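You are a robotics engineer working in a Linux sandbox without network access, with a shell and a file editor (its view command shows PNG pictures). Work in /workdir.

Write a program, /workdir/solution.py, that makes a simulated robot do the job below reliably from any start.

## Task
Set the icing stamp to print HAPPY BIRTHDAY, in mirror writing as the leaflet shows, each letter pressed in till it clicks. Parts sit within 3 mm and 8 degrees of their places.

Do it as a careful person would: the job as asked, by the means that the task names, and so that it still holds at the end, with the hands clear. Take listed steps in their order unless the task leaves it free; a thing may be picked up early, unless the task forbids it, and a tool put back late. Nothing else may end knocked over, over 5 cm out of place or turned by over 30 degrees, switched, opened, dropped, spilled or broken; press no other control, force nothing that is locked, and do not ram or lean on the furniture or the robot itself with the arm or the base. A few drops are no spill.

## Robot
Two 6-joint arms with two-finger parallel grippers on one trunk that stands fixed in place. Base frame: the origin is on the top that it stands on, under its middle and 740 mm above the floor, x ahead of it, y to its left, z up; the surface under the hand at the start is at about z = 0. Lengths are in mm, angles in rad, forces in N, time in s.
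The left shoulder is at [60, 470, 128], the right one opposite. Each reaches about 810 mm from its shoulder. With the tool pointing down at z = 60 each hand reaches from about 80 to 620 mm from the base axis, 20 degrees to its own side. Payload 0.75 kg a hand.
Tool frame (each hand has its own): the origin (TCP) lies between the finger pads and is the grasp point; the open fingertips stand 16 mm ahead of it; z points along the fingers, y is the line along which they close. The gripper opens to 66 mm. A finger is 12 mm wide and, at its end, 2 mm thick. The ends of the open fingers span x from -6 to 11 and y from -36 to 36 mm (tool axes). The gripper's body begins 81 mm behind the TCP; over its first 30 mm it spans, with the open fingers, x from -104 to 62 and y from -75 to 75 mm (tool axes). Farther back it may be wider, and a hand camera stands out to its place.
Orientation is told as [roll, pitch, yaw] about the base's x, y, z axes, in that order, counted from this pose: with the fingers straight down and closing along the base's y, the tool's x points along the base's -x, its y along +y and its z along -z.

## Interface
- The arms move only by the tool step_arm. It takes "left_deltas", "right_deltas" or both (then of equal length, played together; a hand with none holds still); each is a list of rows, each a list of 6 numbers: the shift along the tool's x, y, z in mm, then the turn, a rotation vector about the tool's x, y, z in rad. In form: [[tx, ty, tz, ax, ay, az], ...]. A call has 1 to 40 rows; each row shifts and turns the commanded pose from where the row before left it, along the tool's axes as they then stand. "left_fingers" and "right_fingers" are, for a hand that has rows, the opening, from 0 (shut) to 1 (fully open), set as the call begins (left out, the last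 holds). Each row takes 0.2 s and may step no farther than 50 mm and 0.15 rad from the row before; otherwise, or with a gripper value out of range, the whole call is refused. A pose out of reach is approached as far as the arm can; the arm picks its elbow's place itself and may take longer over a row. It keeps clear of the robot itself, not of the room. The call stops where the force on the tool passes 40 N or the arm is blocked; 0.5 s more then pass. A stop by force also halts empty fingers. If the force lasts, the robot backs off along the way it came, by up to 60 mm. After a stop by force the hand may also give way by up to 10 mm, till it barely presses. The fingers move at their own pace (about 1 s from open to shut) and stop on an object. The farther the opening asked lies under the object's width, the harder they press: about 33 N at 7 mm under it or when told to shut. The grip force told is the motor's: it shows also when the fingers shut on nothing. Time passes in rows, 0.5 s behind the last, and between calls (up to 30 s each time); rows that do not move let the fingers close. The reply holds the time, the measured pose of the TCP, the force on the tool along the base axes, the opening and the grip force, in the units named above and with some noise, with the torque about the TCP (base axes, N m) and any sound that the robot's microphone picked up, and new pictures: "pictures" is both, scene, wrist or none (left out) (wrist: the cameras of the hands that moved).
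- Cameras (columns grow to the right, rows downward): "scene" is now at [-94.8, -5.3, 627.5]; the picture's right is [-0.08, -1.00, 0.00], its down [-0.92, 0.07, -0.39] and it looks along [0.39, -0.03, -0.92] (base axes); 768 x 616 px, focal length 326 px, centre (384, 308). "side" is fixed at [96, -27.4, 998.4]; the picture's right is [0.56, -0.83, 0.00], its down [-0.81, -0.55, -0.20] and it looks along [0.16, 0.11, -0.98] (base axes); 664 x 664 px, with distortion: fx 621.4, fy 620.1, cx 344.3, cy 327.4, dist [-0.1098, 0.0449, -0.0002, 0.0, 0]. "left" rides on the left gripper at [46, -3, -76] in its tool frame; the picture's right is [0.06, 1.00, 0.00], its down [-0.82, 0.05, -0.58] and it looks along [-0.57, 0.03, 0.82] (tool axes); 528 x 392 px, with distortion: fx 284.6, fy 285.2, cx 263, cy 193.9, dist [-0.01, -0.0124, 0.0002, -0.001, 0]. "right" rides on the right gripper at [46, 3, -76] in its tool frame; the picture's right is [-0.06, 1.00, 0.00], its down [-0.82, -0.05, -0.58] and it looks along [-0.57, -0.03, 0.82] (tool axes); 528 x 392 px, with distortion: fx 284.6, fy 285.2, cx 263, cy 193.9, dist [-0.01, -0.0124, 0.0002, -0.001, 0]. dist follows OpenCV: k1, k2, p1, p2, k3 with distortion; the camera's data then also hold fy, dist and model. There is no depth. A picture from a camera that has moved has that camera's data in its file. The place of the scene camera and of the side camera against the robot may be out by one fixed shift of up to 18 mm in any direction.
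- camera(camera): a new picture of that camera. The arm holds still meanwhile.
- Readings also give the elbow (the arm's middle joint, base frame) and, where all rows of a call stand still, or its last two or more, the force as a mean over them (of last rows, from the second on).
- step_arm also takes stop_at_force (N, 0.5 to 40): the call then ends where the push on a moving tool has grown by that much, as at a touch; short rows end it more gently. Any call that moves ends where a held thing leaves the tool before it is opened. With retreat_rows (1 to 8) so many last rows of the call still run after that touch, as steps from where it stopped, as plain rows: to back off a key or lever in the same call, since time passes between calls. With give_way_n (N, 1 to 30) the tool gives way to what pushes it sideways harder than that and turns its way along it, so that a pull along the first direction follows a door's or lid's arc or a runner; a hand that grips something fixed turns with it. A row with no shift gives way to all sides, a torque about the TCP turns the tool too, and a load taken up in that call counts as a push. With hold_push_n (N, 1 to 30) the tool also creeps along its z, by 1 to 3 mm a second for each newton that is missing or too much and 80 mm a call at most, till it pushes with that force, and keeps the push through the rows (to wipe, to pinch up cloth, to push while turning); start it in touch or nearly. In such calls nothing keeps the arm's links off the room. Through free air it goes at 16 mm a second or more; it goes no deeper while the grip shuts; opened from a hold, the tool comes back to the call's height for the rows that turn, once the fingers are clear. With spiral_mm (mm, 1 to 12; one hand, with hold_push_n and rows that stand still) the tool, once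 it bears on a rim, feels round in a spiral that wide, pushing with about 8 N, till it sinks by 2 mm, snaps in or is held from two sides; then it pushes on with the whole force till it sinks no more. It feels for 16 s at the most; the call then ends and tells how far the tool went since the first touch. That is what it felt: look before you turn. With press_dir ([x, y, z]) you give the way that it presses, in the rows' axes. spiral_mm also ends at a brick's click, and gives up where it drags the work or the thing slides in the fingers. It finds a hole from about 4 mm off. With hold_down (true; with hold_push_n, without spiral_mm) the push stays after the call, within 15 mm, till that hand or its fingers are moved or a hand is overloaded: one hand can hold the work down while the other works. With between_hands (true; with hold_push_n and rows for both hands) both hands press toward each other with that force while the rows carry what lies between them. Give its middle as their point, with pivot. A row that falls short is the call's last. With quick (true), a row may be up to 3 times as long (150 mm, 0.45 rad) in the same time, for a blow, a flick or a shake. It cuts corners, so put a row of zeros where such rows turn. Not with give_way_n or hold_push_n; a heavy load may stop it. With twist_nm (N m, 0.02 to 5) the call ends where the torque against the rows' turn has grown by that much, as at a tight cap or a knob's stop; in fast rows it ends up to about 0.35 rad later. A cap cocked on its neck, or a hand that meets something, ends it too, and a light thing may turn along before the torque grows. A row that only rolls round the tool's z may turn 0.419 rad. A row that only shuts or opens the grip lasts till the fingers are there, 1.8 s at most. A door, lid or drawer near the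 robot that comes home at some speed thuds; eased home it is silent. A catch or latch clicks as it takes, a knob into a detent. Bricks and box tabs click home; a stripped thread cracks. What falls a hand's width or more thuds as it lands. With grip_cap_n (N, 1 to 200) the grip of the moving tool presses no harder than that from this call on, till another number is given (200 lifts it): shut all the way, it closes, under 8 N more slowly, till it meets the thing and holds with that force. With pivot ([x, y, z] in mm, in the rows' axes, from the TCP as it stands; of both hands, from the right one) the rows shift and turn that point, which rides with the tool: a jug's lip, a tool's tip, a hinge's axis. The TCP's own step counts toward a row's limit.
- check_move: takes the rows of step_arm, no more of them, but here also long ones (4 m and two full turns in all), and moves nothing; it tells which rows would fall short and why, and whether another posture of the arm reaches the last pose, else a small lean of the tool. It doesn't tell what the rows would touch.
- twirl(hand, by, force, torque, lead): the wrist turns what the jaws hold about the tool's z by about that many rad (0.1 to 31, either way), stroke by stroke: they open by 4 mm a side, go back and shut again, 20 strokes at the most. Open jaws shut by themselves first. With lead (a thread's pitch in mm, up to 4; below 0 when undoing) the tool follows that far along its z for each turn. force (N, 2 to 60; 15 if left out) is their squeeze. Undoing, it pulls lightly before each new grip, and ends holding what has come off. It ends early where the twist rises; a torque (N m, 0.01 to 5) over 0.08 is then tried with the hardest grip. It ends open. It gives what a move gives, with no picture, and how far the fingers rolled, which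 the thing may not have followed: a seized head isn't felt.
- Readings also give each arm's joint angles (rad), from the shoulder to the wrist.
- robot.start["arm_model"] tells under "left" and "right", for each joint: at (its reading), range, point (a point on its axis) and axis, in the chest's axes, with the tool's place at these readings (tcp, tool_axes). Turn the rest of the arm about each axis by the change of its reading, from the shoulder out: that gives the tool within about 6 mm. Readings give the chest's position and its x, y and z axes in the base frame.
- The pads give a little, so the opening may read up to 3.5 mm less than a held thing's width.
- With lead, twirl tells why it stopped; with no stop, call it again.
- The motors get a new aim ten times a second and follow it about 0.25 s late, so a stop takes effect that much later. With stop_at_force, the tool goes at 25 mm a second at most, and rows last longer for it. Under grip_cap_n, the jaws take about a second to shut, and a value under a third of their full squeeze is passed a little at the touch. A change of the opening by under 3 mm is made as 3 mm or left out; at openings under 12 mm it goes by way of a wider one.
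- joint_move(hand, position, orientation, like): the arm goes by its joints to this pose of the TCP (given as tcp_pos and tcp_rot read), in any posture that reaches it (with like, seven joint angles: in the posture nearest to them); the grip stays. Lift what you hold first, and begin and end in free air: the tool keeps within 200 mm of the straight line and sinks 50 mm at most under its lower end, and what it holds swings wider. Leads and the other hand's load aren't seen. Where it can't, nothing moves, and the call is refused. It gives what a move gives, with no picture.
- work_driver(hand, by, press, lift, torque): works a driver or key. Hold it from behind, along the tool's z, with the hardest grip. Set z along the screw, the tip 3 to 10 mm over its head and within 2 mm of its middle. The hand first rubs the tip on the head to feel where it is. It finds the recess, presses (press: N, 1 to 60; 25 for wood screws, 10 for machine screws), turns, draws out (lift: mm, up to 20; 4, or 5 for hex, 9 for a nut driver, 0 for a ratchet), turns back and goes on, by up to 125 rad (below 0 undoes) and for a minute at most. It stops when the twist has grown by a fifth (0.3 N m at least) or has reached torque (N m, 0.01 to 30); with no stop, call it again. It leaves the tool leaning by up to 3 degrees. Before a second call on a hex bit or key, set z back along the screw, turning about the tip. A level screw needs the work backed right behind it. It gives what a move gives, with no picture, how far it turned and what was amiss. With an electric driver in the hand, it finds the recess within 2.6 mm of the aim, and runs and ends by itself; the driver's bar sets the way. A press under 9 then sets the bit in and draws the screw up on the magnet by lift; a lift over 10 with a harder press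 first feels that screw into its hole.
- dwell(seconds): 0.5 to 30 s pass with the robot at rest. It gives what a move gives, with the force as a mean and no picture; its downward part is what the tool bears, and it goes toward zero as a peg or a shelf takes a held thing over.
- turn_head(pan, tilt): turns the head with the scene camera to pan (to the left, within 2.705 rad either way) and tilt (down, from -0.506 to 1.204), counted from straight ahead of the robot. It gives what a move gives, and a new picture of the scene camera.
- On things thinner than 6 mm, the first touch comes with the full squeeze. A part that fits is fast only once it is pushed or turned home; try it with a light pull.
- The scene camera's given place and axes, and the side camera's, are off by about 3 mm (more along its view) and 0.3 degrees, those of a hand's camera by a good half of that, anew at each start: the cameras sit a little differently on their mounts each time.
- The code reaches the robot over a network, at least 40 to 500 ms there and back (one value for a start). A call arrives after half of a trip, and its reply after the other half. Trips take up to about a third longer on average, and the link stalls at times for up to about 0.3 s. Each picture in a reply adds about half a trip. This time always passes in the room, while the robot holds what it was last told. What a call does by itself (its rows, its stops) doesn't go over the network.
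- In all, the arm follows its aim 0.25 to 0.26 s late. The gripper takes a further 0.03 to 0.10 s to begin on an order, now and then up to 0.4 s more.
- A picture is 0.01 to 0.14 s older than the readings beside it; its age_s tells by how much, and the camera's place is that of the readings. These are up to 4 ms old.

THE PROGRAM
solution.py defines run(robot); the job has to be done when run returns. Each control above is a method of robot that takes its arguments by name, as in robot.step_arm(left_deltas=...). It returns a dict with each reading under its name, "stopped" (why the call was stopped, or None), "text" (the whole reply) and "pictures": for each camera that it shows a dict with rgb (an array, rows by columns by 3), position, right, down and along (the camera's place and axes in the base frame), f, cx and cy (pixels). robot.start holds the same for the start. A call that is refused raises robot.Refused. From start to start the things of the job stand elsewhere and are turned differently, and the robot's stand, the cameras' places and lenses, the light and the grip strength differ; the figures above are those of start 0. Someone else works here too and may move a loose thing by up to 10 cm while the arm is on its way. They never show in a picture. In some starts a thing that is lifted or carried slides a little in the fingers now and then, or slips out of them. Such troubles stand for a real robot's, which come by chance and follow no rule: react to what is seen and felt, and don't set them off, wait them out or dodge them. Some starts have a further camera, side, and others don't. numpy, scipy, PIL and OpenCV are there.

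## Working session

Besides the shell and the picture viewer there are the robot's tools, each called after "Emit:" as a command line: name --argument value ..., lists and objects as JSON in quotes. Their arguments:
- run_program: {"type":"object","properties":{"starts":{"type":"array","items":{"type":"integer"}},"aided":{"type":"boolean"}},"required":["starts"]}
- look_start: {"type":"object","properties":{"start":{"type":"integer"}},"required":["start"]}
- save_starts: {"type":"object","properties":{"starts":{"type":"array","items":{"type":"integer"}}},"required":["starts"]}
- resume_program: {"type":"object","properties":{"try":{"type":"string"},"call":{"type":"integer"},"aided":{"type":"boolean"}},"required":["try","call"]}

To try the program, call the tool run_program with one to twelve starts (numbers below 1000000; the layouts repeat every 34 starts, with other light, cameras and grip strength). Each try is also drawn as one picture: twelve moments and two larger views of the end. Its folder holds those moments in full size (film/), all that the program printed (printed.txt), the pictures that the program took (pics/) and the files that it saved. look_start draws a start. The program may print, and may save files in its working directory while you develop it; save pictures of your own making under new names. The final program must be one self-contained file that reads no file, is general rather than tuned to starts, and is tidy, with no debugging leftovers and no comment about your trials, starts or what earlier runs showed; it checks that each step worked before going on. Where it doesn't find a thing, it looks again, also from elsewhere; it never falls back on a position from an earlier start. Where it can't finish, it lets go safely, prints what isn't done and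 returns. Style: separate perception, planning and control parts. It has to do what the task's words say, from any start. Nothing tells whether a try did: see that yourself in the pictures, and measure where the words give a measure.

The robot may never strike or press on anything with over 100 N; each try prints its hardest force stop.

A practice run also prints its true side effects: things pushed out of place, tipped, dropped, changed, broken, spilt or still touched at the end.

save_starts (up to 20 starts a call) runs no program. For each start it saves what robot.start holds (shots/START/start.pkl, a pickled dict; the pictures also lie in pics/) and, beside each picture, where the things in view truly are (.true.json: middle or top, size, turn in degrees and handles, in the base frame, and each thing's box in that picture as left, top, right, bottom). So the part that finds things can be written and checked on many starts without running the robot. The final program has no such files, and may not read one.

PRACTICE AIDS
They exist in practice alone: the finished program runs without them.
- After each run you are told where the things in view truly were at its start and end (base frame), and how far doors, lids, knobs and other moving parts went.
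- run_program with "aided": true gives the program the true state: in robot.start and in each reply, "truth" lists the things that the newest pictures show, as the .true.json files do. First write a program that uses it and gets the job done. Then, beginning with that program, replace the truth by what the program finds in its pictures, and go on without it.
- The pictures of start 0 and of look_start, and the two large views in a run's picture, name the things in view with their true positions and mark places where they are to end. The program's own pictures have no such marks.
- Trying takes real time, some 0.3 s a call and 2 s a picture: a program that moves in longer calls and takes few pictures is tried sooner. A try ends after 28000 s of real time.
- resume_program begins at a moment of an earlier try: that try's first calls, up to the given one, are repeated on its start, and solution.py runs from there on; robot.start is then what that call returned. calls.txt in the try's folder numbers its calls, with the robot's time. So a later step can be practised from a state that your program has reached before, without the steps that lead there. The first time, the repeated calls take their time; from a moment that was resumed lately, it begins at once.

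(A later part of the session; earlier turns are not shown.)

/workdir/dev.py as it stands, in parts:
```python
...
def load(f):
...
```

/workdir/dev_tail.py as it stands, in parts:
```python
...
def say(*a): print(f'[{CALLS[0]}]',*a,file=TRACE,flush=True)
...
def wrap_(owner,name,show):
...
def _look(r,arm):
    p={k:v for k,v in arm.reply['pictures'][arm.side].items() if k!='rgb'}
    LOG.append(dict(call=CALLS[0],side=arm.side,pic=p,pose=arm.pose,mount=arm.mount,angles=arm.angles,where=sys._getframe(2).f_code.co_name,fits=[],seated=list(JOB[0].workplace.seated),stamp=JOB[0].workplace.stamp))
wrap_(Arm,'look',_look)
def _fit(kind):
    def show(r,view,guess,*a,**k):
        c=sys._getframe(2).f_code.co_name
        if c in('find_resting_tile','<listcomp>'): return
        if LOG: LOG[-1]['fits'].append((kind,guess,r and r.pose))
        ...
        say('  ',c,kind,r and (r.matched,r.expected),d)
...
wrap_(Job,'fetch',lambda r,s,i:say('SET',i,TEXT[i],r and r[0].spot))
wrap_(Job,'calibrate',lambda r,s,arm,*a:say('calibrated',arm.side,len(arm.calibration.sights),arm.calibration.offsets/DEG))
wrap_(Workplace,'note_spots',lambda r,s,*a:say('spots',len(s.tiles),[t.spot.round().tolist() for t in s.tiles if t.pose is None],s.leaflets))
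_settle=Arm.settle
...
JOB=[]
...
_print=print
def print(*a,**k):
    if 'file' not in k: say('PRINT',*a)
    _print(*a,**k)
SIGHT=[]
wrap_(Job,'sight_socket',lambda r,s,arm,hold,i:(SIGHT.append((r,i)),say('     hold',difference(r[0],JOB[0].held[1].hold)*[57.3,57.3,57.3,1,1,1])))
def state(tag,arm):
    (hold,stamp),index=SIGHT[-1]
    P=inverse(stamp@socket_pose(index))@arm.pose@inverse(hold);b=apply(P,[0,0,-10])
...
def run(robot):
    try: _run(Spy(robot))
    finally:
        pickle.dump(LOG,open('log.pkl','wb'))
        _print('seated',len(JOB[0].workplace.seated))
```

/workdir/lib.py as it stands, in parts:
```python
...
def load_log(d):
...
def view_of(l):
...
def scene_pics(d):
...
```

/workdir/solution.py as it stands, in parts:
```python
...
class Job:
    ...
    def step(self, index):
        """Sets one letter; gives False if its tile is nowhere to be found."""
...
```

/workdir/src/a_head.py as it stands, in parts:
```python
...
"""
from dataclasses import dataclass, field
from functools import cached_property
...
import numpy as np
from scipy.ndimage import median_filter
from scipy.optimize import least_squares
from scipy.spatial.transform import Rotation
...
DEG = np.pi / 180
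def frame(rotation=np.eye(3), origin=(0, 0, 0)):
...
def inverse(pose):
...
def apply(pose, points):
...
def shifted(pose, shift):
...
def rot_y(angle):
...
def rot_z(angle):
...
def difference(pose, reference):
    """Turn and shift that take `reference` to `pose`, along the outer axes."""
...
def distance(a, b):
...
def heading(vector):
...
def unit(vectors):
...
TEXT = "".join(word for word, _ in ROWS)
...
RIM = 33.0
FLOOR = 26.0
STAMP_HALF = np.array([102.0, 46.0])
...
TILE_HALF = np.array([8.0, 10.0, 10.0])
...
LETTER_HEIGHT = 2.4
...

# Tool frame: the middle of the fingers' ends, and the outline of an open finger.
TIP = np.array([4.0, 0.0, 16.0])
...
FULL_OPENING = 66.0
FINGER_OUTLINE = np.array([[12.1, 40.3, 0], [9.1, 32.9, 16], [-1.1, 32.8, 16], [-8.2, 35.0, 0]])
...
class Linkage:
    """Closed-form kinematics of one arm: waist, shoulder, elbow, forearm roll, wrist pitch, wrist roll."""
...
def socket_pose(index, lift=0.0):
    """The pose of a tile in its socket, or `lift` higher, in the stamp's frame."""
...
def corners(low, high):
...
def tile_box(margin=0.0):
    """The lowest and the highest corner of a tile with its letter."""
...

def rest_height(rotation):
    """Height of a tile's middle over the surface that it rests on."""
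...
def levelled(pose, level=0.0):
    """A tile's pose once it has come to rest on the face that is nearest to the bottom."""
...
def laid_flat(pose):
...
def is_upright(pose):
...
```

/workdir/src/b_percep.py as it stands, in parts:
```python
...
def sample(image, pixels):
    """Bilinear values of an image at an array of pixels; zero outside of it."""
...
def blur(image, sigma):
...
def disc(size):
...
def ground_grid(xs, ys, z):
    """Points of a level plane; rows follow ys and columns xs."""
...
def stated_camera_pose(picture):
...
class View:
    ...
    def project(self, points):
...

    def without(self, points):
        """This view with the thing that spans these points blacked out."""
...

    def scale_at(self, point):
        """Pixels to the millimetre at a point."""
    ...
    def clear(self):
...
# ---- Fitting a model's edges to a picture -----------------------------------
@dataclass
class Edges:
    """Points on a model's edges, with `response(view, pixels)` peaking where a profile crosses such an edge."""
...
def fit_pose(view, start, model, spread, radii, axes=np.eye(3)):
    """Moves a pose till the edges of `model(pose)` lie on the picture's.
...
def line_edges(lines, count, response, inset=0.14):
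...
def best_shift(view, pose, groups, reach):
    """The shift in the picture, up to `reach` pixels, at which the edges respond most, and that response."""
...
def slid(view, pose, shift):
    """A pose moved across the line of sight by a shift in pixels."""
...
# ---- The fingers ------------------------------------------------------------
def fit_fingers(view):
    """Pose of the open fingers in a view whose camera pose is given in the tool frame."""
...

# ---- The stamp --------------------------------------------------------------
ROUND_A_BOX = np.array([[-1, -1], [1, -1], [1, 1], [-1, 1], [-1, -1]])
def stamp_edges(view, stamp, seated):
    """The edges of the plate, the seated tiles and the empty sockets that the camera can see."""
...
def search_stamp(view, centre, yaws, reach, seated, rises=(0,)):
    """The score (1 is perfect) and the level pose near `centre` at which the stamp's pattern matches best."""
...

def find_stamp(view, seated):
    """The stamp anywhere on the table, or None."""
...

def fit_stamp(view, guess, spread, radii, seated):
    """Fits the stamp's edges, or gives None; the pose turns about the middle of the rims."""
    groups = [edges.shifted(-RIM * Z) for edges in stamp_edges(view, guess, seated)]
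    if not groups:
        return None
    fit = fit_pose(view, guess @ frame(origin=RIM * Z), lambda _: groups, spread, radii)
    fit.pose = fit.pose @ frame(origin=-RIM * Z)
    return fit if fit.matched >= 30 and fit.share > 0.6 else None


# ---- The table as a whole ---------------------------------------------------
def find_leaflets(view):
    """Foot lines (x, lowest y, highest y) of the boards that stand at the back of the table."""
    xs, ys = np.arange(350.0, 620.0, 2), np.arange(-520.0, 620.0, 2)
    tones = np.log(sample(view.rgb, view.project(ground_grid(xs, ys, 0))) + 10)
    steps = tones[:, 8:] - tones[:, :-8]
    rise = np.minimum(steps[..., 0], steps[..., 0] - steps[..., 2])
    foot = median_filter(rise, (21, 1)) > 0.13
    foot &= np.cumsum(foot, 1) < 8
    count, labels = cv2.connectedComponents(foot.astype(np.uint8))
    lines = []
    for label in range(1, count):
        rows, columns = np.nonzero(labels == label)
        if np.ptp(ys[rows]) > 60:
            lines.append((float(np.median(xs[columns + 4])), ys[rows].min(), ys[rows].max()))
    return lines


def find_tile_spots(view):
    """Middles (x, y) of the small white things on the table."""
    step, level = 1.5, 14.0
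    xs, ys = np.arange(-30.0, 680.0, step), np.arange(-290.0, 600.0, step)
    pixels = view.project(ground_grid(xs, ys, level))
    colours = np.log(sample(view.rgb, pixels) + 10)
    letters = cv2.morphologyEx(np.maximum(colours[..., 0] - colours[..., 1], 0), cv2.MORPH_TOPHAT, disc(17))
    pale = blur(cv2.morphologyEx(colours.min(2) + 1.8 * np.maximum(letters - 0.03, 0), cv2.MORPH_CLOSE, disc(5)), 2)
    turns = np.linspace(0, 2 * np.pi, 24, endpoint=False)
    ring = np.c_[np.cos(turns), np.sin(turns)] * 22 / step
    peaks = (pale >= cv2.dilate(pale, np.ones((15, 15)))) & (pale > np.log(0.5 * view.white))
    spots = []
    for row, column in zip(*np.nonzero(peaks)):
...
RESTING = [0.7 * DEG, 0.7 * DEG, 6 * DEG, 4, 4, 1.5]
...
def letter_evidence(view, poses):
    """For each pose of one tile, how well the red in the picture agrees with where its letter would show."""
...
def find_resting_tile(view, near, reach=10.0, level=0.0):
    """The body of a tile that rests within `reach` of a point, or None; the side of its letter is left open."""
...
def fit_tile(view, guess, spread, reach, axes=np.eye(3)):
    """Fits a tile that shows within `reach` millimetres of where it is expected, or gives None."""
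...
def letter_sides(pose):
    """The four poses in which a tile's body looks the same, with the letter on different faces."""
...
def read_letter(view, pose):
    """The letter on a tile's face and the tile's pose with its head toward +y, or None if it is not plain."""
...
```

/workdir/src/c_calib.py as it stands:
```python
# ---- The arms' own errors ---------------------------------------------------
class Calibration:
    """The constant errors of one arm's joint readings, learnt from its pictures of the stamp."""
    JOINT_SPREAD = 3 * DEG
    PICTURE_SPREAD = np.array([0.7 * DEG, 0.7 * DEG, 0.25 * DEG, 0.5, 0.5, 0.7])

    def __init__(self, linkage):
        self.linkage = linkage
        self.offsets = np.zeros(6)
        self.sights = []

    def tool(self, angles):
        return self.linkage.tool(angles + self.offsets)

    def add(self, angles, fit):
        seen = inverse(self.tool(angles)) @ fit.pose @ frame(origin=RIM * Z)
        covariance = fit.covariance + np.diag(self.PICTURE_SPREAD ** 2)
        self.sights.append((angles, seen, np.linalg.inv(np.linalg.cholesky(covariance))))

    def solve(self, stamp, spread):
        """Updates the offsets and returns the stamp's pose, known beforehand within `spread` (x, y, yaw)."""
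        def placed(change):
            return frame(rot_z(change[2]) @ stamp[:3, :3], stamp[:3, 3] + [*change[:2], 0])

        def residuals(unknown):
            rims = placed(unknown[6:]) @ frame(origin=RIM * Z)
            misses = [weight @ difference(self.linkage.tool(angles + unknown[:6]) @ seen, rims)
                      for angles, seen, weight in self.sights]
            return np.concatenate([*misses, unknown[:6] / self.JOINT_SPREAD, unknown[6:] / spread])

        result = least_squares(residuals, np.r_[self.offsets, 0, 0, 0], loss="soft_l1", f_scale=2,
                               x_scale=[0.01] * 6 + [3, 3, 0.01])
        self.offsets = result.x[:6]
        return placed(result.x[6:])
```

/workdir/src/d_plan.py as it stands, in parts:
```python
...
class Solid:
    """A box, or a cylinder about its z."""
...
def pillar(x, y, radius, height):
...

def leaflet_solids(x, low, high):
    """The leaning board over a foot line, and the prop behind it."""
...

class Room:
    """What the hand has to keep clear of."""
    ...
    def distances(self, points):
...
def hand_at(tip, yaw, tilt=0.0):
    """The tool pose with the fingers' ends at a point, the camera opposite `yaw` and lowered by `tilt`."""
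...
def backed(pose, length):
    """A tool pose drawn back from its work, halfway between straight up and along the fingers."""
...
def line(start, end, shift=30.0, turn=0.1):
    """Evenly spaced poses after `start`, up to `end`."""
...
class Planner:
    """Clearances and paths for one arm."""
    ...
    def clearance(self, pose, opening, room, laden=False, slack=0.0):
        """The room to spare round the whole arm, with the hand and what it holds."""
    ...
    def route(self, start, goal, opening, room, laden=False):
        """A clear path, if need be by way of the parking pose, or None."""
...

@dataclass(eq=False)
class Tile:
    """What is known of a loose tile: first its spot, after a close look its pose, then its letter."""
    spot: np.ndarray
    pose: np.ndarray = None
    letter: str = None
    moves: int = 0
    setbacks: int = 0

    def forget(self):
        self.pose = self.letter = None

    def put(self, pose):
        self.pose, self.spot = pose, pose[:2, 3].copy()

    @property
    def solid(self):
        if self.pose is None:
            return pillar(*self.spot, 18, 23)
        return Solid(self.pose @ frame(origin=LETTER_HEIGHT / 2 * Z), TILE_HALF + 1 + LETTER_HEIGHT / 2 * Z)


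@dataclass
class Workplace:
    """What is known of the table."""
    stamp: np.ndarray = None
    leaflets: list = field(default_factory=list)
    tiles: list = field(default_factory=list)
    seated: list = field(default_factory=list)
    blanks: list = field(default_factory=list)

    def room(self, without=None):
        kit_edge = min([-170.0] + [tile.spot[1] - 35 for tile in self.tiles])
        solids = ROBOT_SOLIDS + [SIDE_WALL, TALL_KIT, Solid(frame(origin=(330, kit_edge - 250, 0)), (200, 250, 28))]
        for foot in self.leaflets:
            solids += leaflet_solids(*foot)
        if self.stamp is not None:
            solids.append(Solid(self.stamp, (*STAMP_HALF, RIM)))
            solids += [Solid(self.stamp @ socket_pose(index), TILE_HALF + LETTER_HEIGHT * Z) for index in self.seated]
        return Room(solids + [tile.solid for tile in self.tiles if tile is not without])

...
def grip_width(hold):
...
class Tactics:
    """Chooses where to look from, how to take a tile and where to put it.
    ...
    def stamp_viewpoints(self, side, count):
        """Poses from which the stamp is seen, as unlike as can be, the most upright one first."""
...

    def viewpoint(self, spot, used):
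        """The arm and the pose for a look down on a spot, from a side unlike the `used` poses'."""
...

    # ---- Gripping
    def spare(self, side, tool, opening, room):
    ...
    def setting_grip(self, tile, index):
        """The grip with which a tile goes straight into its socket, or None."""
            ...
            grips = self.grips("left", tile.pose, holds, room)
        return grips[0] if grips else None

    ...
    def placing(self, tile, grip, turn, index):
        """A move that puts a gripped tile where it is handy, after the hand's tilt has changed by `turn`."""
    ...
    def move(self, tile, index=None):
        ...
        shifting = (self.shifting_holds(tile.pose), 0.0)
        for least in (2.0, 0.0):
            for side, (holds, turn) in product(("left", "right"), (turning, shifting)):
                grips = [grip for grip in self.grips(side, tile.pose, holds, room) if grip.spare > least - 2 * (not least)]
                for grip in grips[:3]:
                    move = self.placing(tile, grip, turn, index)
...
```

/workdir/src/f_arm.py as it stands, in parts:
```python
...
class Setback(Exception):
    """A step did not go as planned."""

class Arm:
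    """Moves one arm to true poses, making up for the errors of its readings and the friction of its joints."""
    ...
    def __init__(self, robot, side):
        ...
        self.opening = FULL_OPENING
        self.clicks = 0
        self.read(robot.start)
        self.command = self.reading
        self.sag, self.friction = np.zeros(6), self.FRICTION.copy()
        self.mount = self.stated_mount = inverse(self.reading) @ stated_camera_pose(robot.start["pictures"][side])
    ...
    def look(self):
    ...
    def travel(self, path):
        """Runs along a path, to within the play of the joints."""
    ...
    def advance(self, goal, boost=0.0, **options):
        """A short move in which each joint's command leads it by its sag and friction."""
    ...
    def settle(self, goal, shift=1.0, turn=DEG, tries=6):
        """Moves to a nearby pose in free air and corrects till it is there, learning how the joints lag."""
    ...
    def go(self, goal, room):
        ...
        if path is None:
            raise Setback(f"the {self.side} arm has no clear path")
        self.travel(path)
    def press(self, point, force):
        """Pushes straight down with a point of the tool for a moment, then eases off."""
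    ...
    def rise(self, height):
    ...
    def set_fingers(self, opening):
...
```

```bash
cd /workdir && cp -r src src_v1 && python - <<'EOF'
import re
def sub(path,old,new):
    s=open(path).read(); assert s.count(old)==1,(path,old,s.count(old)); open(path,'w').write(s.replace(old,new))
def between(path,start,end,new):
    s=open(path).read(); a=s.index(start); b=s.index(end,a) if end else len(s); open(path,'w').write(s[:a]+new+s[b:])
A,B,C,D='src/a_head.py','src/b_percep.py','src/c_calib.py','src/d_plan.py'
sub(A,"from scipy.ndimage import median_filter\n","")
sub(A,"# Tool frame: the middle","""# A leaflet's frame lies on the table in the middle of its foot; it leans back toward +x.
LEAFLET_HALF_WIDTH, LEAFLET_LENGTH, LEAFLET_LEAN = 211.2, 301.6, 30 * DEG

# Tool frame: the middle""")
sub(A,"def rest_height(rotation):",'''def leaflet_corners(margin=0.0):
    side, low, high = LEAFLET_HALF_WIDTH + margin, -margin, LEAFLET_LENGTH + margin
    return np.array([[0, side, low], [0, side, high], [0, -side, high], [0, -side, low]]) @ rot_y(LEAFLET_LEAN).T


def rest_height(rotation):''')
between(B,"    def without(self, points):","    def scale_at",'''    def without(self, *things):
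        """This view with some things blacked out, each given by points that span it."""
        view = View(self.picture, self.pose)
        view.white = self.white
        for points in things:
            outline = np.rint(self.project(points).clip(-9000, 9000)).astype(np.int32)
            cv2.fillConvexPoly(view.rgb, cv2.convexHull(outline), (0, 0, 0))
        return view

''')
between(B,"def fit_fingers(view):","# ---- The stamp",'''def find_mount(pictures, stated):
    """The pose of a hand's camera in the tool frame, from its pictures of the open fingers."""
    one = list(zip(FINGER_OUTLINE[:-1], FINGER_OUTLINE[1:]))
    other = [(b * [1, -1, 1], a * [1, -1, 1]) for a, b in one]
    groups = [line_edges(one + other, 10, step_to_bright, 0.2)]
    shifts = []
    for view in (View(picture, stated) for picture in pictures):
        start = slid(view, frame(), best_shift(view, frame(), groups, 14)[0])
        shifts.append(fit_pose(view, start, lambda _: groups, [1e-4] * 3 + [4] * 3, (6, 4, 3, 2)).pose[:3, 3])
    return shifted(stated, -np.median(shifts, 0))


''')
between(B,"def find_stamp(view, seated):","def find_tile_spots",'''def fit_stamp(view, guess, spread, radii, seated):
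    """Fits the stamp's edges, or gives None; the pose turns about the middle of the rims."""
    groups = [edges.shifted(-RIM * Z) for edges in stamp_edges(view, guess, seated)]
    if not groups:
        return None
    fit = fit_pose(view, guess @ frame(origin=RIM * Z), lambda _: groups, spread, radii)
    fit.pose = fit.pose @ frame(origin=-RIM * Z)
    return fit if fit.matched >= 30 and fit.share > 0.6 else None


def find_stamp(view, seated):
    """The stamp's pose anywhere on the table, or None."""
    xs, ys = np.arange(-60.0, 640.0, 2), np.arange(-300.0, 640.0, 2)
    pink = sample(view.pink, view.project(ground_grid(xs, ys, RIM))) > 0.5
    count, labels, stats, _ = cv2.connectedComponentsWithStats(pink.astype(np.uint8))
    best = (0.35, None)
    for label in range(1, count):
        if not 4000 < 4 * stats[label, cv2.CC_STAT_AREA] < 30000:
            continue
        rows, columns = np.nonzero(labels == label)
        centre, (long, short), angle = cv2.minAreaRect(np.c_[xs[columns], ys[rows]].astype(np.float32))
        yaw = angle * DEG + (np.pi / 2 if long < short else 0)
        yaws = [yaw + half + turn * DEG for half in (0, np.pi) for turn in np.arange(-6, 6.1, 1)]
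        best = max(best, search_stamp(view, centre, yaws, 25, seated), key=lambda found: found[0])
    if best[1] is None:
        return None
    fit = fit_stamp(view, best[1], [0.004, 0.004, 0.02, 5, 5, 1.5], (2, 1.5, 1.5), seated)
    return fit and laid_flat(fit.pose)


def fit_stamp_roughly_seen(view, expected):
    """Fits the empty stamp in a view whose camera may be off by some degrees, or gives None."""
    yaws = heading(expected[:3, 0]) + np.arange(-12, 12.1, 2) * DEG
    guess = search_stamp(view, expected[:2, 3], yaws, 65, [], (-24, -16, -8, 0, 8, 16, 24))[1]
    fit = fit_stamp(view, guess, [0.08] * 3 + [10] * 3, (6, 5, 4, 3, 2), [])
    return fit_stamp(view, fit.pose if fit else guess, [0.08] * 3 + [10] * 3, (4, 3, 2, 1.5), [])


def fit_stamp_nearby(view, expected, seated):
    """The stamp's pose as a hand's camera sees it from close by, or None if it is not where expected."""
    yaws = heading(expected[:3, 0]) + np.arange(-6, 6.1, 2) * DEG
    guess = search_stamp(view, expected[:2, 3], yaws, 110, seated)[1]
    fit = fit_stamp(view, guess, [0.3 * DEG, 0.3 * DEG, 2 * DEG, 3, 3, 2], (5, 4, 3, 2, 1.5), seated)
    return fit.pose if fit and distance(fit.pose, expected) < 14 else None


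# ---- The table as a whole ---------------------------------------------------
def leaflet_edges(margin=0.0, count=20):
    outline = leaflet_corners(margin)
    return line_edges(list(zip(outline, np.roll(outline, -1, 0))), count, step_to_bright, 0.05)


def find_leaflet(view, y_range, rise):
    """The pose of a leaflet at the back of the table, or None; its foot may seem off the table by `rise`."""
    bright = np.log(blur(cv2.morphologyEx(view.rgb[..., 0], cv2.MORPH_CLOSE, disc(5)), 1.2) + 10)
    places = ground_grid(np.arange(330.0, 660, 6), np.arange(*y_range, 6.0), 0).reshape(-1, 1, 3)
    best = (0.3, None)
    for yaw in np.arange(-12, 12.1, 3) * DEG:
        inner, outer = (sample(bright, view.project(places + leaflet_edges(margin, 12).points @ rot_z(yaw).T))
                        for margin in (-8, 8))
        scores = (np.clip((inner - outer) / 0.15, -1, 1) * (np.minimum(inner, outer) > np.log(0.3 * view.white))).mean(1)
        if scores.max() > best[0]:
            best = (scores.max(), frame(rot_z(yaw), places[scores.argmax(), 0]))
    if best[1] is None:
        return None
    fit = fit_pose(view, best[1], lambda _: [leaflet_edges()], [0.005, 0.005, 0.05, 12, 12, rise], (7, 5, 3, 2, 1.5))
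    return fit.pose if fit.share > 0.7 else None


''')
open(C,'w').write('''# ---- The arms' own errors ---------------------------------------------------
class Calibration:
    """The constant errors of one arm's joint readings, and the sights of the stamp that tell of them."""
    JOINT_SPREAD = np.array([1.0, 0.7, 1.0, 3.0, 2.0, 4.0]) * DEG
    PICTURE_SPREAD = np.array([0.7 * DEG, 0.7 * DEG, 0.25 * DEG, 0.5, 0.5, 0.7])

    def __init__(self, linkage):
        self.linkage = linkage
        self.offsets = np.zeros(6)
        self.sights = []

    def tool(self, angles):
        return self.linkage.tool(angles + self.offsets)

    def add(self, angles, fit):
        seen = inverse(self.tool(angles)) @ fit.pose @ frame(origin=RIM * Z)
        covariance = fit.covariance + np.diag(self.PICTURE_SPREAD ** 2)
        self.sights.append((angles, seen, np.linalg.inv(np.linalg.cholesky(covariance))))

    def misses(self, offsets, stamp):
        """How far some offsets and a pose of the stamp are from what is known, in standard deviations."""
        rims = stamp @ frame(origin=RIM * Z)
        misses = [weight @ difference(self.linkage.tool(angles + offsets) @ seen, rims) for angles, seen, weight in self.sights]
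        return np.concatenate([*misses, offsets / self.JOINT_SPREAD])


def solve_calibrations(calibrations, stamp):
    """Sets the arms' offsets so that all their sights agree; gives the stamp's pose, or None if they do not."""
    def placed(change):
        return frame(rot_z(change[2]) @ stamp[:3, :3], stamp[:3, 3] + [*change[:2], 0])

    def residuals(unknown):
        misses = [each.misses(offsets, placed(unknown)) for each, offsets in zip(calibrations, unknown[3:].reshape(-1, 6))]
        return np.concatenate([*misses, unknown[:3] / [9, 9, 0.4 * DEG]])

    count = 6 * len(calibrations)
    result = least_squares(residuals, np.zeros(3 + count), loss="soft_l1", f_scale=2, x_scale=[3, 3, 0.01] + [0.01] * count)
    if np.percentile(abs(result.fun), 80) > 4:
        return None
    for each, offsets in zip(calibrations, result.x[3:].reshape(-1, 6)):
        each.offsets = offsets
    return placed(result.x)


''')
between(D,"def leaflet_solids","class Room:",'''def leaflet_solid(pose, margin):
    """A leaflet with the wedge that it leans on."""
    middle = pose @ frame(rot_y(LEAFLET_LEAN)) @ frame(origin=(65, 0, LEAFLET_LENGTH / 2))
    return Solid(middle, np.array([65, LEAFLET_HALF_WIDTH, LEAFLET_LENGTH / 2]) + margin)


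def bench_solids(neighbour, margin):
    """The two walls and the other kit, which keep their places against that kit's leaflet."""
    boxes = [((295, 0), (100, 1500, 1200)), ((0, 1157), (1200, 100, 1200)),
             ((-160, 0), (150, 235, 28)), ((-160, 0), (55, 55, 225))]
    return [leaflet_solid(neighbour, margin),
            *(Solid(frame(origin=neighbour[:3, 3] + [*middle, 0]), np.add(half, margin)) for middle, half in boxes)]


ROBOT_SOLIDS = [pillar(0, 0, 44, 22), Solid(frame(rot_y(-12 * DEG)), (30, 30, 700), True),
                *(pillar(60, y, radius, height) for y in (-470, 470) for radius, height in ((112, 25), (85, 190)))]
# Before the first look, the hands keep out of all space in which something tall may stand.
UNSEEN_SOLIDS = [Solid(frame(origin=(300, 698, 0)), (900, 100, 1200)), Solid(frame(origin=(340, -440, 0)), (100, 100, 225)),
                 *(leaflet_solid(frame(origin=(420, y, 0)), 5) for y in (-440, -100, 220))]


''')
between(D,"@dataclass(eq=False)\nclass Tile","@dataclass\nclass Grip",'''@dataclass(eq=False)
class Tile:
    """What is known of a loose tile: first its spot, after a close look its pose, then its letter."""
    spot: np.ndarray
    pose: np.ndarray = None
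    letter: str = None
    viewpoints: list = field(default_factory=list)
    moves: int = 0
    setbacks: int = 0

    def forget(self):
        self.pose = self.letter = None

    def put(self, pose):
        self.pose, self.spot = pose, pose[:2, 3].copy()

    def in_turn(self, options):
        """Options, starting further down the list the more often this tile has given trouble."""
        first = self.setbacks // 2 % max(len(options), 1)
        return options[first:] + options[:first]

    @property
    def solid(self):
        if self.pose is None:
            return pillar(*self.spot, 18, 23)
        return Solid(self.pose @ frame(origin=LETTER_HEIGHT / 2 * Z), TILE_HALF + 1 + LETTER_HEIGHT / 2 * Z)


@dataclass
class Workplace:
    """What is known of the table; `doubt` is how far the furniture may be from where it is thought."""
    stamp: np.ndarray = None
    leaflet: np.ndarray = None
    neighbour: np.ndarray = None
    doubt: float = 20.0
    tiles: list = field(default_factory=list)
    seated: list = field(default_factory=list)
    blanks: list = field(default_factory=list)

    def furniture(self):
        if self.neighbour is None:
            return ROBOT_SOLIDS + UNSEEN_SOLIDS
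        return [*ROBOT_SOLIDS, leaflet_solid(self.leaflet, self.doubt), *bench_solids(self.neighbour, self.doubt)]

    def room(self, without=None):
        solids = self.furniture() + [tile.solid for tile in self.tiles if tile is not without]
        if self.stamp is not None:
            solids.append(Solid(self.stamp, (*STAMP_HALF, RIM)))
            solids += [Solid(self.stamp @ socket_pose(index), TILE_HALF + LETTER_HEIGHT * Z) for index in self.seated]
        return Room(solids)

    def note_tiles(self, view):
        """Adds the white spots in a view that are no part of something known and not already ruled out."""
        known = [apply(self.stamp, corners((*-STAMP_HALF, 0), (*STAMP_HALF, RIM)))]
        known += [apply(self.stamp @ socket_pose(index), corners(*tile_box(4))) for index in self.seated]
        known += [apply(pose, leaflet_corners(4)) for pose in (self.leaflet, self.neighbour)]
        furniture = Room(self.furniture())
        for spot in find_tile_spots(view.without(*known)):
            point = np.r_[spot, 14.0]
            way = unit(view.pose[:3, 3] - point)
            gaps = furniture.distances(point + way * np.arange(0, 200, 4.0)[:, None])
            new = all(np.linalg.norm(spot - other) > 16 for other in self.blanks + [tile.spot for tile in self.tiles])
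            if new and way[2] > 0.55 and gaps[0] > 4 and gaps.min() > -6:
                self.tiles.append(Tile(spot))

    def twin_of(self, tile):
        """Another entry for the same tile, if there is one."""
        return next((other for other in self.tiles if other is not tile and np.linalg.norm(other.spot - tile.spot) < 13), None)

    def candidate(self, letter):
        """The tile to work on for a letter: one that bears it, or else the handiest of those not yet read."""
        def rank(tile):
            return tile.setbacks // 3, not tile.letter, tile.pose is None, np.linalg.norm(tile.spot - self.stamp[:2, 3])

        return min((tile for tile in self.tiles if tile.letter in (letter, None) and tile.setbacks < 9), key=rank, default=None)


''')
between(D,"    def viewpoint(self, spot, used):","    # ---- Gripping",'''    def viewpoint(self, spot, used, away=58.0):
        """The arm and the pose for a look down on a spot, from a side unlike the `used` poses'; or None."""
        room, options = self.workplace.room(), []
        for side, planner in self.planners.items():
            azimuth = heading(spot - planner.linkage.shoulder[:2])
            for yaw, tilt in product(np.arange(-135, 136, 45) * DEG, np.array([0, -15, -30, -42, 15, 30]) * DEG):
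                pose = backed(hand_at((*spot, 12), azimuth + yaw, tilt), away)
                alike = max([pose[:3, 0] @ other[:3, 0] + 1 for other in used], default=0)
                options.append((abs(tilt + 8 * DEG) + 0.05 * abs(yaw) + 0.7 * alike + 0.6 * (side == "right"), side, pose))
        for _, side, pose in sorted(options, key=lambda option: option[0]):
            if self.planners[side].clearance(pose, FULL_OPENING, room) > Planner.TRAVEL_MARGIN:
                return side, pose
        return None

    def sweep(self):
        """Viewpoints from which the hands' cameras see round the stamp and then over the whole table."""
        round_stamp = apply(self.workplace.stamp, [[0, 70, 0], [0, -70, 0], [125, 0, 0], [-125, 0, 0]])
        back = self.workplace.leaflet[0, 3]
        table = [(x, y) for y in (-130, 70, 280, 490) for x in (100, 230, back - 150, back - 40, back + 60)]
        viewpoints = (self.viewpoint(np.array(spot[:2]), [], 150) for spot in [*round_stamp, *table])
        return [viewpoint for viewpoint in viewpoints if viewpoint is not None]

''')
sub(D,"        return grips[0] if grips else None","        return tile.in_turn(grips)[0] if grips else None")
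sub(D,'''            for side, (holds, turn) in product(("left", "right"), (turning, shifting)):
                grips = [grip for grip in self.grips(side, tile.pose, holds, room) if grip.spare > least - 2 * (not least)]
                for grip in grips[:3]:''','''            for side, (holds, turn) in tile.in_turn(list(product(("left", "right"), (turning, shifting)))):
                grips = [grip for grip in self.grips(side, tile.pose, holds, room) if grip.spare > least]
                for grip in tile.in_turn(grips)[:3]:''')
sub(D,"for least in (2.0, 0.0):","for least in (2.0, -np.inf):")
EOF
cat > src/g_job.py <<'EOF'
class Job:
    """The job from start to end; each step checks its outcome and raises Setback if it is amiss."""
    GAZES = ((0.4, 1.05), (0.0, 1.0), (0.8, 1.05), (0.4, 0.8))
    DEPTH = RIM - FLOOR
    PRESSES = ((24.0, 6.0), (33.0, 4.0))
    MOST_SETBACKS, MOST_STOPS = 60, 8

    def __init__(self, robot):
        self.robot = robot
        self.arms = {side: Arm(robot, side) for side in ("left", "right")}
        self.workplace = Workplace()
        self.tactics = Tactics({side: arm.planner for side, arm in self.arms.items()}, self.workplace)
        self.scene_shift = np.zeros(3)
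        self.ready = False
        self.parked = set()
        self.current = self.held = None
        self.searches = 0
        self.faults = {}

    # ---- The arms take turns
    def park(self, side):
        arm, room = self.arms[side], self.workplace.room()
        if side in self.parked:
            return
        if arm.planner.route(arm.pose, arm.planner.parking, arm.opening, room, arm.laden) is None:
            arm.rise(60)
        arm.go(arm.planner.parking, room)
        self.parked.add(side)

    def use(self, side):
        """An arm, with the other one out of its way."""
        self.park("right" if side == "left" else "left")
        self.parked.discard(side)
        return self.arms[side]

    def look_from(self, side, pose):
        arm = self.use(side)
        arm.opening = FULL_OPENING
        arm.go(pose, self.workplace.room())
        return arm.look()

    # ---- Getting ready
    def glances(self, gazes):
        """Views of the table from the head, past the parked arms."""
        for side in ("right", "left"):
            self.park(side)
        for pan, tilt in gazes:
            picture = self.robot.turn_head(pan=pan, tilt=tilt)["pictures"]["scene"]
            yield View(picture, shifted(stated_camera_pose(picture), self.scene_shift))

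    def overview(self):
        """A view from the head and the stamp's pose in it; the leaflet's size tells the camera's true height."""
        for view in self.glances(self.GAZES):
            leaflet = find_leaflet(view, (-20, 340), 12)
            if leaflet is not None:
                self.scene_shift[2] -= leaflet[2, 3]
                view.pose = shifted(view.pose, -leaflet[2, 3] * Z)
                self.workplace.leaflet = laid_flat(leaflet)
            stamp = find_stamp(view, self.workplace.seated)
            if stamp is not None and self.workplace.leaflet is not None:
                return view, stamp
        raise Setback("the stamp and its leaflet are not to be seen")

    def find_neighbour(self):
        for view in self.glances(((-0.2, 1.0), (0.1, 1.0), (-0.6, 0.9))):
            leaflet = find_leaflet(view, (-560, -340), 0.5)
            if leaflet is not None:
                return laid_flat(leaflet)
        raise Setback("the other kit's leaflet is not to be seen")

    def study_stamp(self, side, count):
        """Learns where the camera sits on a hand, and gathers its sights of the stamp."""
        arm, stamp = self.arms[side], self.workplace.stamp
        arm.calibration = Calibration(arm.linkage)
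        shots = [(self.look_from(side, pose).picture, arm.angles) for pose in self.tactics.stamp_viewpoints(side, count)]
        if shots:
            arm.mount = find_mount([picture for picture, _ in shots], arm.stated_mount)
        for picture, angles in shots:
            fit = fit_stamp_roughly_seen(View(picture, arm.linkage.tool(angles) @ arm.mount), stamp)
            if fit is not None:
                arm.calibration.add(angles, fit)
        if len(arm.calibration.sights) < len(shots) / 2:
            raise Setback(f"the {side} hand does not see the stamp")
        return arm.calibration

    def prepare(self):
        """Ties both arms and the scene camera to the stamp, which has to lie still meanwhile."""
        workplace = self.workplace
        before = workplace.stamp = self.overview()[1]
        workplace.neighbour = self.find_neighbour()
        calibrations = [self.study_stamp("left", 10), self.study_stamp("right", 6)]
        view, after = self.overview()
        stamp = solve_calibrations(calibrations, after) if self.same_place(before, after, 2) else None
        if stamp is None:
            raise Setback("the stamp has not lain still")
        shift = stamp[:3, 3] - after[:3, 3]
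        self.scene_shift += shift
        workplace.leaflet, workplace.neighbour, view.pose = (shifted(pose, shift) for pose in
                                                             (workplace.leaflet, workplace.neighbour, view.pose))
        workplace.stamp, workplace.doubt, self.ready = stamp, 2.0, True
        workplace.note_tiles(view)

    @staticmethod
    def same_place(stamp, other, play):
        return abs(difference(stamp, other) * [0, 0, STAMP_HALF[0], 1, 1, 0]).max() < play

    # ---- Looking for things
    def survey(self):
        """Catches up with whatever has been moved."""
        view, stamp = self.overview()
        if not self.same_place(stamp, self.workplace.stamp, 4):
            self.workplace.stamp = stamp
        self.workplace.note_tiles(view)

    def search(self):
        """Looks for further tiles, each time in another way; gives False once all ways are used up."""
        self.searches += 1
        if self.searches == 1:
            self.survey()
        elif self.searches == 2:
            for view in self.glances(self.GAZES[1:]):
                self.workplace.note_tiles(view)
        elif self.searches == 3:
            self.workplace.blanks.clear()
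            for viewpoint in self.tactics.sweep():
                self.workplace.note_tiles(self.look_from(*viewpoint))
        return self.searches <= 3

    def inspect(self, tile):
        """Finds a tile's pose and the side of its letter; reads the letter if it is on top."""
        body, evidence = None, np.zeros(4)
        for count in range(1, 5):
            viewpoint = self.tactics.viewpoint(tile.spot, tile.viewpoints[-3:])
            if viewpoint is None or (body is None and count > 2):
                break
            tile.viewpoints.append(viewpoint[1])
            view = self.look_from(*viewpoint)
            fit = find_resting_tile(view, tile.spot, 14) if body is None else fit_tile(view, body, RESTING, 8)
            if fit is None:
                continue
            body, tile.spot = fit.pose, fit.pose[:2, 3]
            if self.workplace.twin_of(tile):
                self.workplace.tiles.remove(tile)
                return
            evidence += letter_evidence(view, letter_sides(body))
            second, first = np.sort(evidence)[-2:]
            if first - second > 3 or count == 4:
                pose = letter_sides(body)[evidence.argmax()]
                if not is_upright(pose):
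                    tile.put(levelled(pose))
                    return
                if self.read(tile, view, pose):
                    return
        if body is None:
            self.workplace.tiles.remove(tile)
            self.workplace.blanks.append(tile.spot)
        raise Setback(f"no tile is to be made out at {tile.spot.round()}")

    @staticmethod
    def read(tile, view, pose):
        reading = read_letter(view, pose)
        if reading is not None:
            tile.letter = reading[0]
            tile.put(levelled(reading[1]))
        return reading is not None

    # ---- Handling tiles
    def take(self, tile, grip):
        """Takes a tile and lifts it clear."""
        arm = self.use(grip.side)
        arm.opening = grip.opening
        arm.go(backed(tile.pose @ grip.hold, Tactics.HOVER), self.workplace.room())
        fit = fit_tile(arm.look(), tile.pose, RESTING, 12)
        if fit is None:
            raise Setback("a tile is not where it was")
        tile.put(levelled(fit.pose))
        goal = shifted(tile.pose, np.clip(fit.pose[2, 3] - tile.pose[2, 3], -2.5, 2.5) * Z) @ grip.hold
        arm.settle(backed(goal, 20), 1.5)
        arm.settle(goal, 1.5, tries=2)
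        arm.set_fingers(0)
        width = arm.width + 1
        if abs(width - grip_width(grip.hold)) > 2.5:
            arm.set_fingers(grip.opening)
            raise Setback(f"the fingers shut to {width:.0f} mm")
        self.held = tile, grip
        arm.travel(line(arm.pose, backed(goal, Tactics.HOVER)))
        return arm

    def put_down(self, place):
        tile, grip = self.held
        arm, goal = self.use(grip.side), place @ grip.hold
        arm.go(backed(goal, Tactics.HOVER), self.workplace.room(tile))
        arm.settle(backed(goal, 12), 2.0, tries=2)
        arm.settle(goal, 2.0, tries=1)
        if not arm.laden:
            raise Setback("a tile has slipped from the fingers")
        arm.set_fingers(grip.opening)
        self.held = None
        tile.put(levelled(place))
        arm.travel(line(arm.pose, backed(goal, Tactics.HOVER)))

    def carry(self, tile, move):
        """Takes a tile and puts it down as planned; if that stands it up, reads its letter."""
        arm = self.take(tile, move.grip)
        self.put_down(move.place)
        if is_upright(tile.pose):
            view = arm.look()
            fit = fit_tile(view, tile.pose, RESTING, 8)
            if fit is None or not self.read(tile, view, fit.pose):
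                tile.forget()

    def fetch(self, index):
        """A tile that stands ready for a socket and the grip for it, or None if no tile is left to try."""
        while tile := self.workplace.candidate(TEXT[index]):
            self.current = tile
            if tile.pose is None:
                self.inspect(tile)
                continue
            grip = self.tactics.setting_grip(tile, index) if tile.letter else None
            if grip is not None:
                return tile, grip
            move = self.tactics.move(tile, index if tile.letter else None)
            tile.moves += 1
            if move is None:
                tile.setbacks += 3
            else:
                tile.setbacks += tile.moves > 4
                self.carry(tile, move)
        self.current = None
        return None

    # ---- Setting tiles
    def sight_stamp(self, view):
        stamp = fit_stamp_nearby(view, self.workplace.stamp, self.workplace.seated)
        if stamp is None:
            raise Setback("the stamp is not where it was")
        self.workplace.stamp = laid_flat(stamp)
        return stamp

    def sight_socket(self, arm, hold, index):
        """One look that tells how the tile sits in the fingers and where the stamp is."""
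        view = arm.look()
        tile = fit_tile(view, arm.pose @ inverse(hold), [1.5 * DEG, 6 * DEG, 1.5 * DEG, 3, 0.5, 2], 4, arm.pose[:3, :3])
        if tile is None:
            raise Setback("the tile is not to be seen in the fingers")
        if shows_other_letter(view, tile.pose, TEXT[index]):
            raise Setback("the tile in the fingers is not the right one, or not the right way round")
        return inverse(tile.pose) @ arm.pose, self.sight_stamp(view.without(apply(tile.pose, corners(*tile_box(1.5)))))

    def line_up(self, arm, hold, index):
        """Brings the held tile just over its socket; returns its hold and the tool's pose once it is seated."""
        for lift, play, tries in ((self.DEPTH + 8, 1.5, 6), (self.DEPTH + 3, 0.7, 8)):
            hold, stamp = self.sight_socket(arm, hold, index)
            if apply(hold, TIP)[2] + TILE_HALF[2] < self.DEPTH + 1 or hold[2, 2] > -0.8:
                raise Setback("the tile has slid too far in the fingers")
            arm.settle(stamp @ socket_pose(index, lift) @ hold, play, tries=tries)
        return hold, stamp @ socket_pose(index) @ hold

    def push_home(self, arm, hold, seat):
        """Lowers a lined-up tile and presses it; tells whether it clicked."""
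        clicks = arm.clicks
        for lift in (self.DEPTH + 0.5, self.DEPTH - 2, 0):
            arm.advance(shifted(seat, lift * Z))
        for force, most in self.PRESSES:
            if arm.clicks == clicks and arm.pose[2, 3] - seat[2, 3] < most:
                arm.press(apply(inverse(hold), -TILE_HALF * Z), force)
        return arm.clicks > clicks

    def insert(self, tile, grip, index):
        workplace, hold = self.workplace, grip.hold
        arm = self.take(tile, grip)
        arm.go(workplace.stamp @ socket_pose(index, self.DEPTH + 26) @ hold, workplace.room(tile))
        for _ in range(5):
            hold, seat = self.line_up(arm, hold, index)
            if self.push_home(arm, hold, seat):
                break
            arm.rise(25)
        else:
            raise Setback("the tile does not go into its socket")
        self.current = self.held = None
        workplace.tiles.remove(tile)
        workplace.seated.append(index)
        arm.set_fingers(34)
        arm.rise(35)
        view = arm.look()
        if shows_other_letter(view, self.sight_stamp(view) @ socket_pose(index), TEXT[index]):
            self.faults[index] = "does not read right"

    def set_letter(self, index):
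        while (fetched := self.fetch(index)) is None:
            if not self.search():
                self.faults[index] = "has no tile that could be found and taken"
                return
        self.insert(*fetched, index)
        self.searches = 0

    # ---- The whole job
    def let_go(self):
        """Puts a tile that is still in the fingers on a free spot."""
        if self.held is None:
            return
        tile, grip = self.held
        arm = self.arms[grip.side]
        arm.set_fingers(0)
        if arm.laden:
            move = self.tactics.placing(tile, grip, 0.0, None)
            self.put_down(shifted(tile.pose, Z) if move is None else move.place)
        self.held = None

    def recover(self):
        """After a setback: looks the table over, frees the hands and doubts the tile that was being handled."""
        tile = self.current
        self.survey()
        self.let_go()
        if tile is not None:
            tile.setbacks += 1
            tile.forget()
        self.current = None

    def carry_on(self):
        if self.ready:
            self.recover()
        else:
            self.prepare()
        for index in range(len(TEXT)):
            if index not in self.workplace.seated and index not in self.faults:
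                self.set_letter(index)

    def attempt(self, step, *arguments):
        """Runs a step and tells whether it went through."""
        try:
            step(*arguments)
        except (Setback, self.robot.Refused, ValueError, cv2.error) as trouble:
            print(f"Setback: {trouble}.")
            return False
        return True

    def work(self):
        for _ in range(self.MOST_SETBACKS):
            if self.attempt(self.carry_on) or sum(arm.stops for arm in self.arms.values()) >= self.MOST_STOPS:
                break
        self.attempt(self.let_go)
        for side in ("right", "left"):
            self.attempt(self.park, side)
        self.report()

    def report(self):
        faults = {index: "is not set" for index in range(len(TEXT)) if index not in self.workplace.seated} | self.faults
        for index in sorted(faults):
            print(f"Not done: letter {index + 1}, {TEXT[index]}, {faults[index]}.")
        if not faults:
            print("Done: every letter of HAPPY BIRTHDAY has clicked into its socket.")


def run(robot):
    Job(robot).work()
EOF
cat >> src/b_percep.py <<'EOF'
def shows_other_letter(view, pose, letter):
    """Whether a tile plainly bears another letter, or this one upside down."""
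    reading = read_letter(view, pose)
    return reading is not None and (reading[0] != letter or reading[1][:3, 1] @ pose[:3, 1] < 0)


EOF
python - <<'EOF'
s=open('/workdir/src/f_arm.py').read()
s=s.replace("        self.clicks = 0\n","        self.clicks = self.stops = 0\n").replace("""                self.command = self.reading
                raise""","""                self.command, self.stops = self.reading, self.stops + 1
                raise""")
open('/workdir/src/f_arm.py','w').write(s)
EOF
tail -c 600 src/b_percep.py | head -12
```

```text
, glyph(letter, xs[6:-6], ys[6:-6]), cv2.TM_CCOEFF_NORMED)
                scores[letter, turned] = float(match.max())
    first, second = sorted(scores, key=scores.get, reverse=True)[:2]
    if scores[first] < 0.7 or scores[first] - scores[second] < 0.03:
        return None
    return first[0], pose @ HALF_TURN if first[1] else pose


def shows_other_letter(view, pose, letter):
    """Whether a tile plainly bears another letter, or this one upside down."""
    reading = read_letter(view, pose)
    return reading is not None and (reading[0] != letter or reading[1][:3, 1] @ pose[:3, 1] < 0)
```

```bash
cd /workdir && cat > ed.py <<'EOF'
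def sub(path,old,new):
    s=open(path).read(); assert s.count(old)==1,(path,old,s.count(old)); open(path,'w').write(s.replace(old,new))
def between(path,start,end,new):
    s=open(path).read(); a=s.index(start); b=s.index(end,a) if end else len(s); open(path,'w').write(s[:a]+new+s[b:])
A,B,C,D,F,G=['/workdir/src/'+n for n in('a_head.py','b_percep.py','c_calib.py','d_plan.py','f_arm.py','g_job.py')]
EOF
python - <<'EOF'
from ed import *
between(G,"        elif self.searches == 2:","        return self.searches <= 3",'''        elif self.searches == 2:
            self.workplace.blanks.clear()
            for view in self.glances(self.GAZES):
                self.workplace.note_tiles(view)
        elif self.searches == 3:
            for viewpoint in self.tactics.sweep():
                with suppress(NoPath):
                    self.workplace.note_tiles(self.look_from(*viewpoint))
''')
sub(A,"from dataclasses import","from contextlib import suppress\nfrom dataclasses import")
sub(F,'''class Arm:''','''class NoPath(Setback):
    """An arm was not moved, for want of a clear path."""


class Arm:''')
sub(F,'raise Setback(f"the {self.side} arm has no clear path")','raise NoPath(f"the {self.side} arm has no clear path")')
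between(G,"    def park(self, side):","    def use(",'''    def park(self, side):
        if side in self.parked:
            return
        arm, room = self.arms[side], self.workplace.room()
        try:
            arm.go(arm.planner.parking, room)
        except NoPath:
            arm.rise(60)
            arm.go(arm.planner.parking, room)
        self.parked.add(side)

''')
between(G,"        clicks = arm.clicks\n","    def insert(",'''        clicks = arm.clicks
        with suppress(Setback):
            for lift in (self.DEPTH + 0.5, self.DEPTH - 2, 0):
                arm.advance(shifted(seat, lift * Z))
            for force, most in self.PRESSES:
                if arm.clicks == clicks and arm.pose[2, 3] - seat[2, 3] < most:
                    arm.press(apply(inverse(hold), -TILE_HALF * Z), force)
        return arm.clicks > clicks

''')
sub(G,"(33.0, 4.0)","(31.0, 4.0)")
T='/workdir/dev_tail.py'
sub(T,"""wrap_(Job,'calibrate',lambda r,s,arm,*a:say('calibrated',arm.side,len(arm.calibration.sights),arm.calibration.offsets/DEG))
wrap_(Workplace,'note_spots',lambda r,s,*a:say('spots',len(s.tiles),[t.spot.round().tolist() for t in s.tiles if t.pose is None],s.leaflets))""",
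"""wrap_(globals(),'solve_calibrations',lambda r,cs,st:say('calibrated',r is not None and r[:2,3],[(len(c.sights),c.offsets/DEG) for c in cs]))
wrap_(Workplace,'note_tiles',lambda r,s,*a:say('spots',len(s.tiles),[t.spot.round().astype(int).tolist() for t in s.tiles if t.pose is None],s.leaflet[:2,3],s.neighbour[:2,3],'stamp',s.stamp[:2,3]))""")
sub(T,"if c in('find_resting_tile','<listcomp>'): return","if c in('find_resting_tile','<listcomp>','fit_stamp_roughly_seen','find_stamp'): return")
sub(T,"""    if 'file' not in k: say('PRINT',*a)
    _print(*a,**k)""","""    if 'file' not in k:
        say('PRINT',*a);PRINTS.append(a)
        if sys.exc_info()[0] and not isinstance(sys.exc_info()[1],Setback): say(traceback.format_exc())
        if len(PRINTS)>6: return
    _print(*a,**k)
PRINTS=[]""")
sub(T,"_print('seated',len(JOB[0].workplace.seated))","_print('seated',len(JOB[0].workplace.seated),'prints',len(PRINTS))")
sub(T,"where=sys._getframe(2).f_code.co_name,","where=sys._getframe(2+(sys._getframe(2).f_code.co_name=='look_from')).f_code.co_name,")
EOF
cat > m3.py <<'EOF'
exec(open('lib.py').read())
from truths import truth
from multiprocessing import Pool
def one(d):
    s=int(d.split('start')[1]);t0=time.time()
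    L=load_log(d);cal=[l for l in L.values() if l['where']=='calibrate'][-16:]
    st=pickle.load(open(f'shots/{s}/start.pkl','rb'))
    p=scene_pics(d)[2 if d=='012_start9' else 0];v=View(p,stated_camera_pose(p));lf=find_leaflet(v,(-20,340),12);v.pose=shifted(v.pose,-lf[2,3]*Z)
    nb=find_leaflet(v,(-560,-340),.5);stamp=find_stamp(v,[]);cs=[];out=[]
    for h in('left','right'):
        K=Linkage(h);c=Calibration(K);sh=[l for l in cal if l['side']==h];pics=[view_of(l).picture for l in sh]
        m=find_mount(pics,sh[0]['mount']);out.append((m-sh[1]['mount'])[:3,3].round(1))
        for l,p in zip(sh,pics):
            f=fit_stamp_roughly_seen(View(p,K.tool(l['angles'])@m),stamp)
            if f: c.add(l['angles'],f)
        cs.append(c)
    r=solve_calibrations(cs,stamp)
    res=np.concatenate([c.misses(c.offsets,r) for c in cs])
    v.pose=shifted(v.pose,(r-stamp)[:3,3]);W=Workplace(r,shifted(laid_flat(lf),(r-stamp)[:3,3]),shifted(laid_flat(nb),(r-stamp)[:3,3]),2.);W.note_tiles(v)
    return (d,out,[len(c.sights) for c in cs],[(c.offsets/DEG).round(1) for c in cs],np.percentile(abs(res),[50,80,100]).round(1),len(W.tiles),nb[:3,3].round(),round(time.time()-t0))
with Pool(4) as P:
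    for r in P.map(one,['011_start10','011_start13']+[f'012_start{s}' for s in (0,3,19,29,4,22,9,15)]): print(*r)
EOF
nproc; OMP_NUM_THREADS=1 python m3.py
```

```text
2
011_start10 [array([ 0.,  0., -0.]), array([ 0., -0.,  0.])] [9, 5] [array([-0.7,  0.1, -0.1,  1.1, -2.4, -3.3]), array([ 0.4,  0.4, -0.2, -1.5, -1.9, -2.6])] [0.3 0.6 1.2] 16 [ 447. -443.   -0.] 29
011_start13 [array([0. , 0.1, 0. ]), array([ 0., -0.,  0.])] [10, 6] [array([ 1. , -0.3,  0.4, -2.3, -0.4, -1.4]), array([-0.8, -0.4,  0.4,  1.5,  0.2, -0.4])] [0.3 0.5 1.1] 16 [ 539. -468.   -0.] 27
012_start0 [array([0. , 0.1, 0. ]), array([ 0., -0., -0.])] [7, 6] [array([-0.7, -0.1,  0.1,  2.8,  0.8,  3.5]), array([ 0.8,  0.1,  0.4, -0.5, -2. ,  6.4])] [0.3 0.6 1.7] 16 [ 490. -469.    0.] 29
012_start3 [array([ 0. ,  0.1, -0. ]), array([ 0., -0.,  0.])] [9, 6] [array([-0.5,  0.2, -0.2,  1.4, -2.4, -1.8]), array([ 0.1,  0.5, -0.4, -0.3, -2.5,  1.7])] [0.3 0.5 2.7] 17 [ 437. -423.    0.] 30
012_start19 [array([0. , 0.1, 0. ]), array([ 0. , -0.1, -0. ])] [8, 5] [array([ 0.2,  0.1, -0. ,  0. , -0.7,  1.7]), array([ 0.2,  0.4, -0.6, -0.8, -0.2, -6.9])] [0.3 0.7 1.8] 16 [ 552. -416.    0.] 31
012_start29 [array([0. , 0.1, 0. ]), array([ 0. , -0.1, -0. ])] [10, 6] [array([ 0.1,  0.1, -0.3,  0.4,  0.6,  3.1]), array([-1.2, -0.2,  0.3,  2.5,  0.8,  1.3])] [0.3 0.5 1.2] 16 [ 510. -460.    0.] 23
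012_start4 [array([0. , 0.1, 0. ]), array([ 0. , -0.1,  0. ])] [10, 5] [array([ 0.2, -0.2,  0. , -0.4,  1.1, -0.7]), array([ 1.1,  0.5, -0.1, -2.9,  0.2, -3.2])] [0.3 0.6 1.3] 17 [ 498. -457.    0.] 30
012_start22 [array([0., 0., 0.]), array([ 0. , -0.1,  0. ])] [10, 6] [array([ 1.4, -0.2, -0.1, -3. ,  1.2,  0.8]), array([-0.3, -0.5,  0.9,  1.4, -1. , -4.9])] [0.4 0.7 1.6] 16 [ 433. -412.   -0.] 33
012_start9 [array([ 0.,  0., -0.]), array([-0.,  0.,  0.])] [10, 6] [array([-0.6,  0.2, -0.5,  1.3, -0.6, -4.2]), array([-1. , -0.3, -0.2,  1.2,  1.1, -5.1])] [0.4 0.8 3.4] 16 [ 558. -406.   -0.] 18
012_start15 [array([-0. ,  0.1,  0.1]), array([ 0. , -0.1, -0. ])] [10, 6] [array([-1. ,  0.3, -0.2,  3.2, -0.4,  0.9]), array([-0.7, -0.3, -0.4,  2.2,  0.3, -0.5])] [0.5 0.9 4.7] 16 [ 543. -458.    0.] 15
```

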